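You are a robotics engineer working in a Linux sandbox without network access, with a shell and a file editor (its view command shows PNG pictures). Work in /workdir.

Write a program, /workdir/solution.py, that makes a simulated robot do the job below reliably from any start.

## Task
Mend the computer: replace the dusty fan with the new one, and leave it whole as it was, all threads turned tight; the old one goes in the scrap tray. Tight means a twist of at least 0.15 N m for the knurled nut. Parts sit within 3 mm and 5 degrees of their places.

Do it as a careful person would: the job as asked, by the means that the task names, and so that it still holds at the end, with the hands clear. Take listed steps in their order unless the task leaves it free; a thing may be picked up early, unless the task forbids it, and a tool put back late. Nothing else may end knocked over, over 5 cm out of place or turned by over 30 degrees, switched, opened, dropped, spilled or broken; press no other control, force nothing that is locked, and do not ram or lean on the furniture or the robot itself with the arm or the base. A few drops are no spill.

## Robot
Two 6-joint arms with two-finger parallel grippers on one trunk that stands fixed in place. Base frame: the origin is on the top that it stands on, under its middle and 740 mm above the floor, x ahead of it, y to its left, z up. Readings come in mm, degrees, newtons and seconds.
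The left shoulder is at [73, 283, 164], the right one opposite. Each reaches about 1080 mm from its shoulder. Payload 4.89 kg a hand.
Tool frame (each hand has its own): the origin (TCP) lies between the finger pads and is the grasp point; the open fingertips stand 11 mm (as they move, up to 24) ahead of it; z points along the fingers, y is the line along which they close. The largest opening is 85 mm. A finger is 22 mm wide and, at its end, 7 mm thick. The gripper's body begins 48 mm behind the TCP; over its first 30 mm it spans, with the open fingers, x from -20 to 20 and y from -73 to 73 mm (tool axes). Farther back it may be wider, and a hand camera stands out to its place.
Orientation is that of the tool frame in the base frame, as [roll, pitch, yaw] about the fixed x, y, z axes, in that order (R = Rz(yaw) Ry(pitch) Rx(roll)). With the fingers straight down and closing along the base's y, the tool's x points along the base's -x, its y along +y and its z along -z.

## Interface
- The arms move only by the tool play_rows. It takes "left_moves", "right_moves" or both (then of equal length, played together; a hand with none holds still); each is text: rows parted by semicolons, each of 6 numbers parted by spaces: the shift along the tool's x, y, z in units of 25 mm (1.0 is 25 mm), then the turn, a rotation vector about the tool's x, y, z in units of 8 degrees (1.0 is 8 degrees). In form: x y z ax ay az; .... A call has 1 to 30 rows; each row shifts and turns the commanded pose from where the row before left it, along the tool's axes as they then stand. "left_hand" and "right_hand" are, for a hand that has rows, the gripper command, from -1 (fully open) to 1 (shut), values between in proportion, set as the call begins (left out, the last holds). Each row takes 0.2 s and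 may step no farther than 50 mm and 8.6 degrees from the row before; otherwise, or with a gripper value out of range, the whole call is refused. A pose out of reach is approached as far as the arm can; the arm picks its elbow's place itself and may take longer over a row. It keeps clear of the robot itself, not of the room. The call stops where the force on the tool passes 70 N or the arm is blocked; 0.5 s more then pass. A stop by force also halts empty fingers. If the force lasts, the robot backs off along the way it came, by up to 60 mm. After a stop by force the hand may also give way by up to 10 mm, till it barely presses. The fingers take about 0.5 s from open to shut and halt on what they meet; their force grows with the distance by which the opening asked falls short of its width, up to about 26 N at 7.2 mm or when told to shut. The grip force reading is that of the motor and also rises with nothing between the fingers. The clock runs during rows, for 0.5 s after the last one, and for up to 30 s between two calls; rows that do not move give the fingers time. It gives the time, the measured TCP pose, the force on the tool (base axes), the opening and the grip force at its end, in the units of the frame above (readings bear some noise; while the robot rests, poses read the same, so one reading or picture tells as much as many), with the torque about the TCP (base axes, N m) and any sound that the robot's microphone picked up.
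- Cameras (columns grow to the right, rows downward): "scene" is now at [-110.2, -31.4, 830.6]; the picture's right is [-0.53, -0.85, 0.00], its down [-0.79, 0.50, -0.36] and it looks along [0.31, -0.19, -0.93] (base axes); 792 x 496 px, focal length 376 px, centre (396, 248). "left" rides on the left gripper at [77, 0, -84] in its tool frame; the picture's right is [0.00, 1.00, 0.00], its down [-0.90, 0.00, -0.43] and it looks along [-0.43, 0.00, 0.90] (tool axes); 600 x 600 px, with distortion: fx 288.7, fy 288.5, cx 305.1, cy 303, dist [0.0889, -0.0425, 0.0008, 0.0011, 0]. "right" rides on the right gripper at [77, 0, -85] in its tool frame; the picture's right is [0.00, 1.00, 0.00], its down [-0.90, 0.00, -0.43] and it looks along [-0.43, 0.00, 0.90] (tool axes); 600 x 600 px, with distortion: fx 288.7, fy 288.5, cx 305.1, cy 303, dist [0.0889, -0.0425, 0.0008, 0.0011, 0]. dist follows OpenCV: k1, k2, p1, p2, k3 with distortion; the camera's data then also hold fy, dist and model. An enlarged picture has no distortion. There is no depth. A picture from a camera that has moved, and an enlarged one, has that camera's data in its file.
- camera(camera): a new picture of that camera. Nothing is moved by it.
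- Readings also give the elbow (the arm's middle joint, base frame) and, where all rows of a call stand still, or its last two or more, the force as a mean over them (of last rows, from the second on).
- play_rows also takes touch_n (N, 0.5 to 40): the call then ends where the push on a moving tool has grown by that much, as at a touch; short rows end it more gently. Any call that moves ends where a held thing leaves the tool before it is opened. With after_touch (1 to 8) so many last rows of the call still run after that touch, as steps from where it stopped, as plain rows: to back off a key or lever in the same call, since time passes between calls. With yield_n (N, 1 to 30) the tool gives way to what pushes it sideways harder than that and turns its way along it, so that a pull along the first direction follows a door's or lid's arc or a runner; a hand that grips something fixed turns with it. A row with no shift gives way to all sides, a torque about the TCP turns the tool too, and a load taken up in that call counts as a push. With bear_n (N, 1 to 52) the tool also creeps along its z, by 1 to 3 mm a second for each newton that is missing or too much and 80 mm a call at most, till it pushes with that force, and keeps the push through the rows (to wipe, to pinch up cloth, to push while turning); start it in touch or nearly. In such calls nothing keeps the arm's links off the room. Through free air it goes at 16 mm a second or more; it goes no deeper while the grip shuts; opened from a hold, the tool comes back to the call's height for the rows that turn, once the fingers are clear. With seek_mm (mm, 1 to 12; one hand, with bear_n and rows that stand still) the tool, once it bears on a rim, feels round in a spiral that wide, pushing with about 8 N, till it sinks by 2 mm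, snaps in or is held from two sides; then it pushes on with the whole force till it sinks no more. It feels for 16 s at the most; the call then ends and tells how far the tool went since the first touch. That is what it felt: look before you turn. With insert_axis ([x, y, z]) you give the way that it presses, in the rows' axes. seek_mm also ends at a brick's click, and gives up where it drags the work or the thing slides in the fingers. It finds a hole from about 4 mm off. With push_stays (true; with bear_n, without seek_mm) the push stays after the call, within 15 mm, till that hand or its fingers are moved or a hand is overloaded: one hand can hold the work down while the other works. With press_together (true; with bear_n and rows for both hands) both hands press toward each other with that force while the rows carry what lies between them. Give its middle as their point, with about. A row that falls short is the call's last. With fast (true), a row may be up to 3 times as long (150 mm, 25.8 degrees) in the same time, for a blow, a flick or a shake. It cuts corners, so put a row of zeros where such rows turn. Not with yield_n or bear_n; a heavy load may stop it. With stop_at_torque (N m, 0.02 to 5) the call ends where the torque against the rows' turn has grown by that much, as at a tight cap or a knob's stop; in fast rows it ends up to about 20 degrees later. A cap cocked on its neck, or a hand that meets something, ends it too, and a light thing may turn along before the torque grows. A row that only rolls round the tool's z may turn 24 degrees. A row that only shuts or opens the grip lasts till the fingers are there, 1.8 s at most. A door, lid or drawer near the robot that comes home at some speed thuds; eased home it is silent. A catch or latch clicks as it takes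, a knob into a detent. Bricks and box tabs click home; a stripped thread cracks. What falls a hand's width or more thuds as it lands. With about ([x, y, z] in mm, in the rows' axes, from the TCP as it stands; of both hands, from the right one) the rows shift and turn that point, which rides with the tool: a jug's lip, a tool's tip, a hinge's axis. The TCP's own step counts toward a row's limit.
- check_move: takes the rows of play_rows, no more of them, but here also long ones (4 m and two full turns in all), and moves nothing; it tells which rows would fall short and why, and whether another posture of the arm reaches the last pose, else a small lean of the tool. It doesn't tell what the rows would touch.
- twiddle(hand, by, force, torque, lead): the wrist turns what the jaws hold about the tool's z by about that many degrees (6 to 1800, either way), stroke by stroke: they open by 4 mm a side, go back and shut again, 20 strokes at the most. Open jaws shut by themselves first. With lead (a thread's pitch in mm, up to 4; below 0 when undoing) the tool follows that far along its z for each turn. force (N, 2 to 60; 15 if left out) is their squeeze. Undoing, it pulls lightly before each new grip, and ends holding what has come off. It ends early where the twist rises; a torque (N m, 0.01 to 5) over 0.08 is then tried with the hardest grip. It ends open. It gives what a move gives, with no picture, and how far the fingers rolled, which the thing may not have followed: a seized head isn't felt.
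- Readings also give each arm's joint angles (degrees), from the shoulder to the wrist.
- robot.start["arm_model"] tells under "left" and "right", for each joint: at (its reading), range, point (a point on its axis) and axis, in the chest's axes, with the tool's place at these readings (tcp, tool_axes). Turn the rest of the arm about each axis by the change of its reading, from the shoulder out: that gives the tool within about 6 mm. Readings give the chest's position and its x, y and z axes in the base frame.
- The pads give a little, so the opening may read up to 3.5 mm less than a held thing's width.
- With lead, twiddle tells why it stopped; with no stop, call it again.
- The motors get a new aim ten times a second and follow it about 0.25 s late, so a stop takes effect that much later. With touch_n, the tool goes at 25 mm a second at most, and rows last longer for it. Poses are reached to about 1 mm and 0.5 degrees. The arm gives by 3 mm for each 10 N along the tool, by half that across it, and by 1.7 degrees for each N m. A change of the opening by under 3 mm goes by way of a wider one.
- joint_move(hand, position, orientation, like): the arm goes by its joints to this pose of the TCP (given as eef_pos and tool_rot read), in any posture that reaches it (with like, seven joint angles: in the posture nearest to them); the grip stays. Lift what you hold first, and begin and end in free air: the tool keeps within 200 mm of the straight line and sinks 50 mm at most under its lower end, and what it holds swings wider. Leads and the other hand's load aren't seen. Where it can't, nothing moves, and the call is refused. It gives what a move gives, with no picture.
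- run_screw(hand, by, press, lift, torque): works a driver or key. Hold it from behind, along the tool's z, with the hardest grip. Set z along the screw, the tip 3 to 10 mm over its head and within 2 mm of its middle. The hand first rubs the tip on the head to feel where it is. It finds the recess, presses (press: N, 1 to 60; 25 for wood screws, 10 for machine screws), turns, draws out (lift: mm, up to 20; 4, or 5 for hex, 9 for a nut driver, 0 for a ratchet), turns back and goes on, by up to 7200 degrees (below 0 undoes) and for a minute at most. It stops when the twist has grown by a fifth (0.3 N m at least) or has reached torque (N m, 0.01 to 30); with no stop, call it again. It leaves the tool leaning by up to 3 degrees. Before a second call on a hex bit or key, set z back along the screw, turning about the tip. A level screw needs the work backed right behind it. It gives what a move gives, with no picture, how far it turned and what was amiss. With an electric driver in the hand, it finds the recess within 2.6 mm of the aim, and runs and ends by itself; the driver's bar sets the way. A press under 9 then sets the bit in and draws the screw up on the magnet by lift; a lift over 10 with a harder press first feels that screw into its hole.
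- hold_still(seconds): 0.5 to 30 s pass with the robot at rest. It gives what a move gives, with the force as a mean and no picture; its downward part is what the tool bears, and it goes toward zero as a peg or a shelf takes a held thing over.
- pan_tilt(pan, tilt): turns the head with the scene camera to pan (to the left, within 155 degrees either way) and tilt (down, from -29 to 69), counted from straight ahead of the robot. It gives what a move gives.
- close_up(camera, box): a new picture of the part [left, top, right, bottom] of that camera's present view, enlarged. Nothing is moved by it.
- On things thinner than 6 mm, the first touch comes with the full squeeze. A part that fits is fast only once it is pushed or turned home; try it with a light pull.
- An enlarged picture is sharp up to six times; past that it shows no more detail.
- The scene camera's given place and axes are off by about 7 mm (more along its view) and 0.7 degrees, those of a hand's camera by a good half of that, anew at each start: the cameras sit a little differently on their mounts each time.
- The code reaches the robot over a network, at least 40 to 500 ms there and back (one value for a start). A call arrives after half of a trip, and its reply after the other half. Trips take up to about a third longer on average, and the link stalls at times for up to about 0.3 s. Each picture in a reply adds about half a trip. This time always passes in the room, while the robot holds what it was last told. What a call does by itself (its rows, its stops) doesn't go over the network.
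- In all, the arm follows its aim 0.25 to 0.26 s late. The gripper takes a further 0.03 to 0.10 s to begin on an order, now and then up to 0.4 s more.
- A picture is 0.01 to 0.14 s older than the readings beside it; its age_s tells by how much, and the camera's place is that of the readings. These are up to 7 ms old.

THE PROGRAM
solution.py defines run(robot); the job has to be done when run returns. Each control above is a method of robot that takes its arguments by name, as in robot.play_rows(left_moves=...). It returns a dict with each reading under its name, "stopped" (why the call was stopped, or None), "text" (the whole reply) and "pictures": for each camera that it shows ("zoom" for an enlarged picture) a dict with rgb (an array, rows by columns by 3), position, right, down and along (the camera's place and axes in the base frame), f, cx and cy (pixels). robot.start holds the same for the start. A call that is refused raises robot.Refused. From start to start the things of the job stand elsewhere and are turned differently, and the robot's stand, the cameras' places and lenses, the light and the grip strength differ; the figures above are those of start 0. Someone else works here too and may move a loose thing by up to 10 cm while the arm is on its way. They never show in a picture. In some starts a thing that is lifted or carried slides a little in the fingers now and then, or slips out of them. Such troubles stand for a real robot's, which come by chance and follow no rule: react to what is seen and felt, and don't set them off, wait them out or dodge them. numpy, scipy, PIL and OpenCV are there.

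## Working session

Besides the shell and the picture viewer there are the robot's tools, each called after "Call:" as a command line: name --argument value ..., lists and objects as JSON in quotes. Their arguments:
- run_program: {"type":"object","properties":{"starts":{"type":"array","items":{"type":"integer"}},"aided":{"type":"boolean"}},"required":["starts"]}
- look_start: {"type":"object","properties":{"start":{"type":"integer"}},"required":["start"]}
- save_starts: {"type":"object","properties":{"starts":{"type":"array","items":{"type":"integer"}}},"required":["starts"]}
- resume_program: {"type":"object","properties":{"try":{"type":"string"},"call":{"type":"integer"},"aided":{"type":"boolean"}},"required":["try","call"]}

Start 0 reads:
clock: 0.0
left_eef_pos: [458.6, 323.0, 258.4]
left_tool_rot: [-180.0, 0.0, 179.9]
left_ft_force: [0.2, 0.3, 0.2]
left_ft_torque: [0.01, 0.01, -0.03]
left_finger_gap: 85.2
left_grip_force: 0.1
left_joint angles: [-5.4, -13.2, 0.0, 114.6, 101.4, 90.0, -5.5]
left_elbow: [-35.6, 403.2, 576.7]
right_eef_pos: [557.7, -62.9, 359.3]
right_tool_rot: [-180.0, 0.0, 180.0]
right_ft_force: [-0.4, -0.2, 0.1]
right_ft_torque: [-0.03, -0.02, -0.04]
right_finger_gap: 85.3
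right_grip_force: 0.0
right_joint angles: [23.1, 14.5, 0.0, 71.7, 86.2, 90.0, 23.1]
right_elbow: [155.9, -371.6, 574.9]
chest position: [0.1, 0.1, 164.1]
chest axes: [[1.0, -0.0004, 0.0], [0.0004, 1.0, 0.0], [0.0, 0.0, 1.0]]
head pan, tilt: [-32.2, 68.8]
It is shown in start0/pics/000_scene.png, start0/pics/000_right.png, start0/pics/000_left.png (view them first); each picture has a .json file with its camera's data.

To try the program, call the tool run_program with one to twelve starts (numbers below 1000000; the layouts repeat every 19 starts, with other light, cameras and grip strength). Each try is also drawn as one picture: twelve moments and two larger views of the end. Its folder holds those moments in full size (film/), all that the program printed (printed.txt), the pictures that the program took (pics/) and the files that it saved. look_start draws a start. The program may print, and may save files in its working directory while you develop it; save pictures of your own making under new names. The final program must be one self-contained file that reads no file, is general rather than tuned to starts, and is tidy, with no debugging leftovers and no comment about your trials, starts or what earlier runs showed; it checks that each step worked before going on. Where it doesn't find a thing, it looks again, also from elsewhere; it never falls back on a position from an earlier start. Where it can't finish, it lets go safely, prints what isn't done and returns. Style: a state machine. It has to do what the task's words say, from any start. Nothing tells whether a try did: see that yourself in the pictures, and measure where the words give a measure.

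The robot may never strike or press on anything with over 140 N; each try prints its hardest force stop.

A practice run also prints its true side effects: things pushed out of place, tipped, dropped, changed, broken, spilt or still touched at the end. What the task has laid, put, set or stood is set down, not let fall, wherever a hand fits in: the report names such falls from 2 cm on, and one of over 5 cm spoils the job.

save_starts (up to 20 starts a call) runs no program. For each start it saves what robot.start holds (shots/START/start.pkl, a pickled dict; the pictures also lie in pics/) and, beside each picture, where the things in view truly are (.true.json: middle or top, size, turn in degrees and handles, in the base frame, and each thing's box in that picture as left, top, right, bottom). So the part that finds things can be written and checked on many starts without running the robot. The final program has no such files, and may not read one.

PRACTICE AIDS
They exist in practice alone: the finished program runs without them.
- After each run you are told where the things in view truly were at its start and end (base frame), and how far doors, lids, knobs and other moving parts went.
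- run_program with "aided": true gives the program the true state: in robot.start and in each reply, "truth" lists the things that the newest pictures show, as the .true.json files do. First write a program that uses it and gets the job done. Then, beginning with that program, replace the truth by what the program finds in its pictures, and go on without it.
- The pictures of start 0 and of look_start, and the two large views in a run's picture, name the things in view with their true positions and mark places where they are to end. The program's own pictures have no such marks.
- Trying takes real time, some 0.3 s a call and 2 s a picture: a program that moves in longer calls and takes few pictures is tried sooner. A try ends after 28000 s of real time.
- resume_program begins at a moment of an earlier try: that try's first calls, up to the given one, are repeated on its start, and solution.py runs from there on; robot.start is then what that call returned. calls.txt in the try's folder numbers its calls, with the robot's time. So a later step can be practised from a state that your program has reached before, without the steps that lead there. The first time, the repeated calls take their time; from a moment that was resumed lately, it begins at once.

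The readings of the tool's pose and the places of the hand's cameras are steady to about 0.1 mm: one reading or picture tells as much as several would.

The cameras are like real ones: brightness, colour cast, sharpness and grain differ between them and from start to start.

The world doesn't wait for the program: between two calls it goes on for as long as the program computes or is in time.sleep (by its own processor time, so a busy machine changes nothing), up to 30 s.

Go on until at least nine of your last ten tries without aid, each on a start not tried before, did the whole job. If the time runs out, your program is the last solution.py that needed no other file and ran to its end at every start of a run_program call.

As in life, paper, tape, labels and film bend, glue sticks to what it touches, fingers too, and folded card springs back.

```bash
cd /workdir; ls -laR . | head -50; cat start0/pics/*.json; nproc; free -g; python3 -V; pip list 2>/dev/null | head -50
```

```text
.:
total 16
drwxr-xr-x  4 agent agent 4096 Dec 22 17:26 .
drwxr-xr-x 22 root  root  4096 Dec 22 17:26 ..
drwxr-xr-x  2 agent agent 4096 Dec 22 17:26 pics
drwxr-xr-x  3 agent agent 4096 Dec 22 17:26 start0

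./pics:
total 8
drwxr-xr-x 2 agent agent 4096 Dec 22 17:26 .
drwxr-xr-x 4 agent agent 4096 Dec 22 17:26 ..

./start0:
total 12
drwxr-xr-x 3 agent agent 4096 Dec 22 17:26 .
drwxr-xr-x 4 agent agent 4096 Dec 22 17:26 ..
drwxr-xr-x 2 agent agent 4096 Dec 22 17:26 pics

./start0/pics:
total 1456
drwxr-xr-x 2 agent agent   4096 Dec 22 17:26 .
drwxr-xr-x 3 agent agent   4096 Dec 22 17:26 ..
-rw-r--r-- 1 agent agent    271 Jan  1  1970 000_left.json
-rw-r--r-- 1 agent agent 428643 Jan  1  1970 000_left.png
-rw-r--r-- 1 agent agent    271 Jan  1  1970 000_right.json
-rw-r--r-- 1 agent agent 406345 Jan  1  1970 000_right.png
-rw-r--r-- 1 agent agent    196 Jan  1  1970 000_scene.json
-rw-r--r-- 1 agent agent 630171 Jan  1  1970 000_scene.png
{"position": [381.6, 324.2, 343.6], "right": [0.0017, 1.0, 0.0002], "down": [0.9025, -0.0017, 0.4307], "along": [0.4307, -0.0005, -0.9025], "f": 288.7, "cx": 305.1, "cy": 303.0, "fy": 288.5, "dist": [0.0889, -0.0425, 0.0008, 0.0011, 0], "model": "radial", "age_s": 0.047}{"position": [480.3, -62.2, 443.5], "right": [0.0019, 1.0, 0.0002], "down": [0.9028, -0.0018, 0.4302], "along": [0.4302, -0.0006, -0.9028], "f": 288.7, "cx": 305.1, "cy": 303.0, "fy": 288.5, "dist": [0.0889, -0.0425, 0.0008, 0.0011, 0], "model": "radial", "age_s": 0.055}{"position": [-110.2, -31.4, 830.6], "right": [-0.5336, -0.8457, 0.0], "down": [-0.7883, 0.4973, -0.3624], "along": [0.3065, -0.1934, -0.932], "f": 376.0, "cx": 396.0, "cy": 248.0, "age_s": 0.019}2
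               total        used        free      shared  buff/cache   available
Mem:               3           0           3           0           0           3
Swap:              0           0           0
Python 3.13.15
```

View /workdir/start0/pics/000_scene.png

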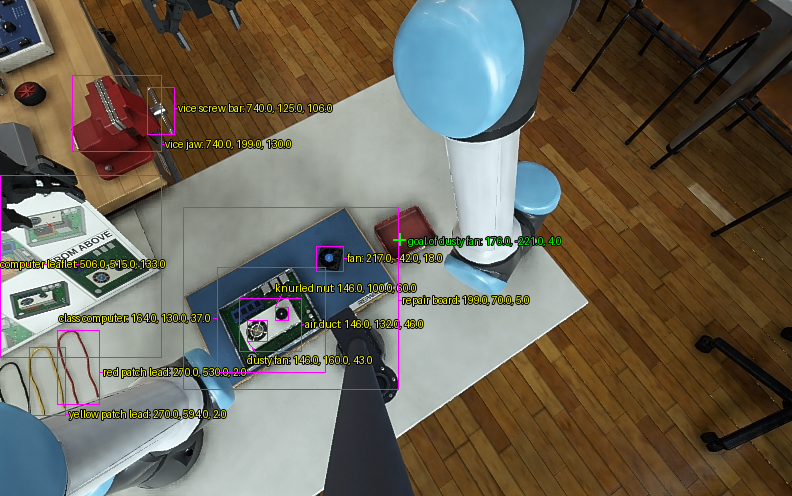

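View /workdir/start0/pics/000_right.png

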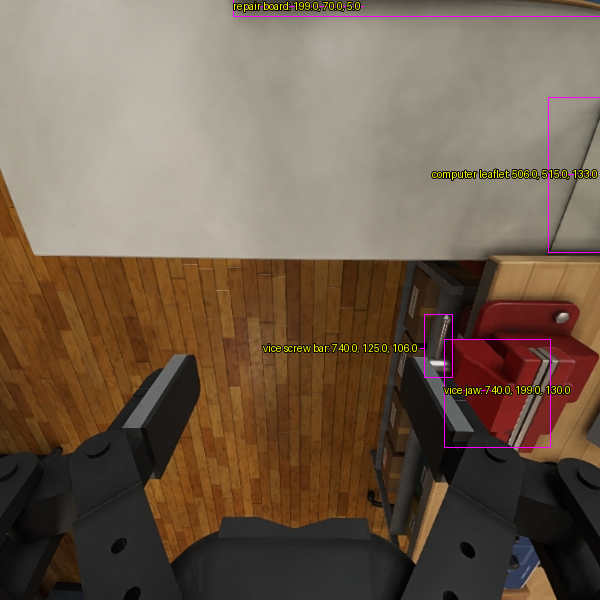

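View /workdir/start0/pics/000_left.png

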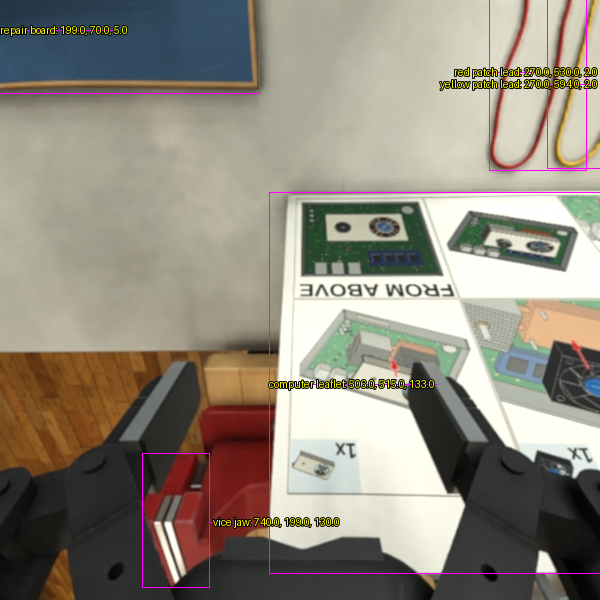

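Call:
save_starts --starts '[0,1,2,3,4,5,6,7,8,9,10,11,12,13,14,15,16,17,18]'

```text
shots/0: start.pkl, pics/000_scene.true.json, pics/000_right.true.json, pics/000_left.true.json
shots/1: start.pkl, pics/000_scene.true.json, pics/000_right.true.json, pics/000_left.true.json
shots/2: start.pkl, pics/000_scene.true.json, pics/000_right.true.json, pics/000_left.true.json
shots/3: start.pkl, pics/000_scene.true.json, pics/000_right.true.json, pics/000_left.true.json
shots/4: start.pkl, pics/000_scene.true.json, pics/000_right.true.json, pics/000_left.true.json
shots/5: start.pkl, pics/000_scene.true.json, pics/000_right.true.json, pics/000_left.true.json
shots/6: start.pkl, pics/000_scene.true.json, pics/000_right.true.json, pics/000_left.true.json
shots/7: start.pkl, pics/000_scene.true.json, pics/000_right.true.json, pics/000_left.true.json
shots/8: start.pkl, pics/000_scene.true.json, pics/000_right.true.json, pics/000_left.true.json
shots/9: start.pkl, pics/000_scene.true.json, pics/000_right.true.json, pics/000_left.true.json
shots/10: start.pkl, pics/000_scene.true.json, pics/000_right.true.json, pics/000_left.true.json
shots/11: start.pkl, pics/000_scene.true.json, pics/000_right.true.json, pics/000_left.true.json
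shots/12: start.pkl, pics/000_scene.true.json, pics/000_right.true.json, pics/000_left.true.json
shots/13: start.pkl, pics/000_scene.true.json, pics/000_right.true.json, pics/000_left.true.json
shots/14: start.pkl, pics/000_scene.true.json, pics/000_right.true.json, pics/000_left.true.json
shots/15: start.pkl, pics/000_scene.true.json, pics/000_right.true.json, pics/000_left.true.json
shots/16: start.pkl, pics/000_scene.true.json, pics/000_right.true.json, pics/000_left.true.json
shots/17: start.pkl, pics/000_scene.true.json, pics/000_right.true.json, pics/000_left.true.json
shots/18: start.pkl, pics/000_scene.true.json, pics/000_right.true.json, pics/000_left.true.json
```

```bash
cd /workdir; ls shots/0/pics; cat shots/0/pics/000_scene.true.json; python3 -c "
import pickle
d=pickle.load(open('shots/0/start.pkl','rb'))
for k,v in d.items():
    if k=='pictures':
        for c,p in v.items(): print(c,{a:(b if a!='rgb' else b.shape) for a,b in p.items()})
    else: print(k,':',v)
"
```

```text
000_left.json
000_left.png
000_left.true.json
000_right.json
000_right.png
000_right.true.json
000_scene.json
000_scene.png
000_scene.true.json
{"time_s": 0.0, "things": [{"name": "fan", "centre": [217.0, -42.0, 18.0], "size": [50.0, 50.0, 15.0], "yaw": -42.0, "tilt": 0, "foot_top_z": [10.0, 25.0], "box": [316, 246, 343, 271]}, {"name": "air duct", "centre": [146.0, 132.0, 46.0], "size": [113.0, 57.0, 14.0], "yaw": -90.0, "tilt": 0, "foot_top_z": [39.0, 53.0], "box": [239, 298, 301, 351]}, {"name": "knurled nut", "centre": [146.0, 100.0, 60.0], "size": [25.0, 25.0, 14.0], "yaw": -90.0, "tilt": 0, "foot_top_z": [53.0, 67.0], "box": [275, 307, 288, 320]}, {"name": "dusty fan", "centre": [146.0, 160.0, 43.0], "size": [50.0, 50.0, 15.0], "yaw": -90.0, "tilt": 0, "foot_top_z": [35.0, 50.0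], "box": [247, 320, 267, 341]}, {"name": "scrap tray", "top": [176.0, -221.0, 4.0], "size": [110.0, 90.0], "yaw": -94.0}, {"name": "computer leaflet", "centre": [506.0, 515.0, 133.0], "size": [420.0, 193.0, 265.0], "yaw": -90.0, "tilt": 0, "foot_top_z": [0.0, 265.0], "box": [0, 175, 161, 357]}, {"name": "vice jaw", "centre": [740.0, 199.0, 130.0], "moves": "slides", "axis": [0.0, -1.0, 0.0], "now": -0.0, "shut_open": [0.0, 80.0], "box": [72, 75, 161, 151]}, {"name": "vice screw bar", "centre": [740.0, 125.0, 106.0], "handles": [[740.0, 123.0, 106.0]], "moves": "turns", "axis": [0.0, -1.0, 0.0], "pivot": [740.0, 141.0, 106.0], "now": 0.0, "shut_open": [0.0, 200.0], "box": [147, 87, 174, 134]}, {"name": "red patch lead", "centre": [270.0, 530.0, 2.0], "corners": [[145.0, 510.0, 6.0], [380.0, 517.0, 2.0], [382.0, 545.0, 2.0], [145.0, 550.0, 6.0]], "top_z": 6.0, "box": [57, 330, 99, 404]}, {"name": "yellow patch lead", "centre": [270.0, 594.0, 2.0], "corners": [[145.0, 574.0, 6.0], [380.0, 581.0, 2.0], [376.0, 609.0, 2.0], [145.0, 614.0, 6.0]], "top_z": 6.0, "box": [29, 347, 65, 415]}, {"name": "class computer", "centre": [164.0, 130.0, 37.0], "size": [180.0, 150.0, 54.0], "yaw": -90.0, "tilt": 0, "foot_top_z": [10.0, 64.0], "box": [217, 267, 325, 372]}, {"name": "repair board", "centre": [199.0, 70.0, 5.0], "size": [420.0, 240.0, 10.0], "yaw": -90.0, "tilt": 0, "foot_top_z": [0.0, 10.0], "box": [183, 207, 398, 389]}]}stopped : None
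text : clock: 0.0
left_eef_pos: [458.6, 323.0, 258.4]
left_tool_rot: [-180.0, 0.0, 179.9]
left_ft_force: [0.2, 0.3, 0.2]
left_ft_torque: [0.01, 0.01, -0.03]
left_finger_gap: 85.2
left_grip_force: 0.1
left_joint angles: [-5.4, -13.2, 0.0, 114.6, 101.4, 90.0, -5.5]
left_elbow: [-35.6, 403.2, 576.7]
right_eef_pos: [557.7, -62.9, 359.3]
right_tool_rot: [-180.0, 0.0, 180.0]
right_ft_force: [-0.4, -0.2, 0.1]
right_ft_torque: [-0.03, -0.02, -0.04]
right_finger_gap: 85.3
right_grip_force: 0.0
right_joint angles: [23.1, 14.5, 0.0, 71.7, 86.2, 90.0, 23.1]
right_elbow: [155.9, -371.6, 574.9]
chest position: [0.1, 0.1, 164.1]
chest axes: [[1.0, -0.0004, 0.0], [0.0004, 1.0, 0.0], [0.0, 0.0, 1.0]]
head pan, tilt: [-32.2, 68.8]
clock : 0.0
left_eef_pos : [458.6, 323.0, 258.4]
left_tool_rot : [-180.0, 0.0, 179.9]
left_ft_force : [0.2, 0.3, 0.2]
left_ft_torque : [0.01, 0.01, -0.03]
left_finger_gap : 85.2
left_grip_force : 0.1
left_joint angles : [-5.4, -13.2, 0.0, 114.6, 101.4, 90.0, -5.5]
left_elbow : [-35.6, 403.2, 576.7]
right_eef_pos : [557.7, -62.9, 359.3]
right_tool_rot : [-180.0, 0.0, 180.0]
right_ft_force : [-0.4, -0.2, 0.1]
right_ft_torque : [-0.03, -0.02, -0.04]
right_finger_gap : 85.3
right_grip_force : 0.0
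right_joint angles : [23.1, 14.5, 0.0, 71.7, 86.2, 90.0, 23.1]
right_elbow : [155.9, -371.6, 574.9]
chest position : [0.1, 0.1, 164.1]
chest axes : [[1.0, -0.0004, 0.0], [0.0004, 1.0, 0.0], [0.0, 0.0, 1.0]]
head pan, tilt : [-32.2, 68.8]
scene {'position': array([-110.2,  -31.4,  830.6]), 'right': array([-0.5336, -0.8457,  0.    ]), 'down': array([-0.7883,  0.4973, -0.3624]), 'along': array([ 0.3065, -0.1934, -0.932 ]), 'f': 376.0, 'cx': 396.0, 'cy': 248.0, 'age_s': 0.019, 'rgb': (496, 792, 3)}
right {'position': array([480.3, -62.2, 443.5]), 'right': array([1.9e-03, 1.0e+00, 2.0e-04]), 'down': array([ 0.9028, -0.0018,  0.4302]), 'along': array([ 4.302e-01, -6.000e-04, -9.028e-01]), 'f': 288.7, 'cx': 305.1, 'cy': 303.0, 'fy': 288.5, 'dist': array([ 0.0889, -0.0425,  0.0008,  0.0011,  0.    ]), 'model': 'radial', 'age_s': 0.055, 'rgb': (600, 600, 3)}
left {'position': array([381.6, 324.2, 343.6]), 'right': array([1.7e-03, 1.0e+00, 2.0e-04]), 'down': array([ 0.9025, -0.0017,  0.4307]), 'along': array([ 4.307e-01, -5.000e-04, -9.025e-01]), 'f': 288.7, 'cx': 305.1, 'cy': 303.0, 'fy': 288.5, 'dist': array([ 0.0889, -0.0425,  0.0008,  0.0011,  0.    ]), 'model': 'radial', 'age_s': 0.047, 'rgb': (600, 600, 3)}
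arm_model : {'left': {'at': [-5.42, -13.16, 0.0, 114.56, 101.43, 90.0, -5.45], 'range': [[-170.0, 170.0], [-95.0, 112.0], [0.0, 0.0], [2.0, 164.0], [-66.0, 273.0], [-170.0, 170.0], [-175.0, 175.0]], 'point': [[60.0, 420.0, 0.0], [73.0, 282.6, 0.0], [73.0, 282.6, 0.0], [-35.7, 403.9, 413.9], [346.9, 440.2, 336.4], [358.9, 313.7, 336.4], [458.5, 323.2, 236.4]], 'axis': [[0.0, 0.0, -1.0], [-0.0944, 0.9955, 0.0], [0.0, 0.0, 0.0], [-0.0944, 0.9955, 0.0], [0.0944, -0.9955, 0.0], [0.9955, 0.0944, 0.0005], [-0.0005, -0.0001, 1.0]], 'slides': [False, False, False, False, False, False, False], 'tcp': [458.5, 323.2, 94.4], 'tool_axes': [[-1.0, 0.0006, -0.0005], [0.0006, 1.0, 0.0001], [0.0005, 0.0001, -1.0]]}, 'right': {'at': [23.05, 14.54, 0.0, 71.66, 86.19, 90.0, 23.08], 'range': [[-170.0, 170.0], [-95.0, 112.0], [0.0, 0.0], [2.0, 164.0], [-66.0, 273.0], [-170.0, 170.0], [-175.0, 175.0]], 'point': [[60.0, -420.0, 0.0], [6.0, -293.0, 0.0], [6.0, -293.0, 0.0], [155.4, -371.8, 411.4], [515.3, -218.6, 437.4], [465.6, -101.8, 437.4], [557.6, -62.6, 337.4]], 'axis': [[0.0, 0.0, 1.0], [-0.3916, 0.9201, 0.0], [0.0, 0.0, 0.0], [-0.3916, 0.9201, 0.0], [0.3916, -0.9201, 0.0], [-0.9201, -0.3916, 0.0001], [-0.0001, 0.0, -1.0]], 'slides': [False, False, False, False, False, False, False], 'tcp': [557.6, -62.6, 195.3], 'tool_axes': [[-1.0, 0.0004, 0.0001], [0.0004, 1.0, 0.0], [-0.0001, 0.0, -1.0]]}}
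```

```bash
cd /workdir; python3 -c "
import pickle,json,numpy as np
from PIL import Image
ims=[]
for i in range(19):
    d=pickle.load(open(f'shots/{i}/start.pkl','rb'))
    t=json.load(open(f'shots/{i}/pics/000_scene.true.json'))
    print(i, d['left_eef_pos'], d['right_eef_pos'], d.get('head pan, tilt'), d['pictures']['scene']['position'], d['chest position'])
    ims.append(d['pictures']['scene']['rgb'])
ims.append(ims[0]*0)
for k in range(5):
    a=np.vstack([np.hstack(ims[4*k:4*k+2]),np.hstack(ims[4*k+2:4*k+4])])
    Image.fromarray(a).save(f'/tmp/m{k}.png')
"
```

```text
0 [458.6, 323.0, 258.4] [557.7, -62.9, 359.3] [-32.2, 68.8] [-110.2  -31.4  830.6] [0.1, 0.1, 164.1]
1 [681.5, 335.8, 253.8] [521.2, -207.3, 266.4] [-17.1, 61.6] [-94.3 -20.1 838.6] [-0.0, 0.1, 164.1]
2 [657.2, 402.8, 293.8] [540.8, -148.4, 309.0] [-12.3, 63.2] [-95.  -14.2 836.6] [0.0, 0.2, 164.1]
3 [560.9, 10.7, 346.5] [490.9, -541.0, 318.8] [-33.3, 63.7] [-105.   -36.1  836. ] [-0.0, -0.1, 163.9]
4 [558.4, 425.2, 313.1] [548.4, -118.1, 345.0] [-4.1, 63.4] [-93.8  -4.7 836.4] [-0.2, -0.0, 164.0]
5 [568.4, 386.4, 329.0] [550.0, -110.0, 328.4] [10.6, 71.7] [-106.4    9.9  827.6] [0.0, 0.0, 164.0]
6 [514.3, 224.3, 345.5] [574.0, -252.2, 291.4] [-15.2, 68.5] [-102.9  -15.4  830.7] [0.1, -0.1, 164.0]
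7 [599.3, 472.2, 335.8] [543.5, -139.3, 341.3] [-5.7, 68.3] [-100.7   -6.   831.1] [-0.1, -0.0, 163.9]
8 [651.5, 414.5, 311.4] [467.5, -83.1, 352.5] [-9.8, 67.8] [-100.7  -10.2  831.5] [-0.1, 0.1, 164.1]
9 [559.7, 323.7, 341.8] [584.5, -157.7, 313.1] [5.1, 66.8] [-98.6   5.5 832.7] [0.2, 0.0, 163.9]
10 [466.3, 312.0, 255.3] [555.5, -76.6, 287.1] [0.9, 59.5] [-88.6   1.1 841.2] [0.0, -0.2, 164.0]
11 [554.2, 303.3, 348.7] [605.4, -93.4, 266.0] [-20.3, 68.8] [-104.8  -20.4  830.6] [0.0, 0.2, 164.1]
12 [597.5, 362.3, 301.3] [535.3, -166.9, 320.3] [-6.8, 69.0] [-101.9   -6.9  830.4] [-0.1, 0.0, 164.1]
13 [599.6, 539.9, 337.0] [560.1, -34.3, 315.4] [-31.5, 68.8] [-109.8  -30.7  830.6] [0.0, -0.0, 164.2]
14 [625.7, 471.4, 341.5] [553.1, -93.1, 272.4] [-32.1, 68.8] [-110.2  -31.3  830.5] [0.0, -0.1, 164.1]
15 [556.9, 67.7, 300.2] [631.5, -480.6, 339.7] [-5.7, 60.7] [-90.5  -6.9 839.6] [-0.0, -0.1, 164.0]
16 [536.5, 344.4, 348.8] [559.3, -42.4, 332.1] [3.9, 70.3] [-103.4    3.9  829. ] [-0.2, -0.0, 164.0]
17 [559.7, 41.1, 324.2] [438.5, -350.0, 355.7] [-35.8, 67.4] [-110.7  -35.5  831.9] [-0.0, -0.0, 163.8]
18 [543.7, 350.8, 299.2] [544.4, -136.0, 335.4] [-10.1, 59.7] [-90.  -12.5 840.9] [0.0, -0.0, 164.0]
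```

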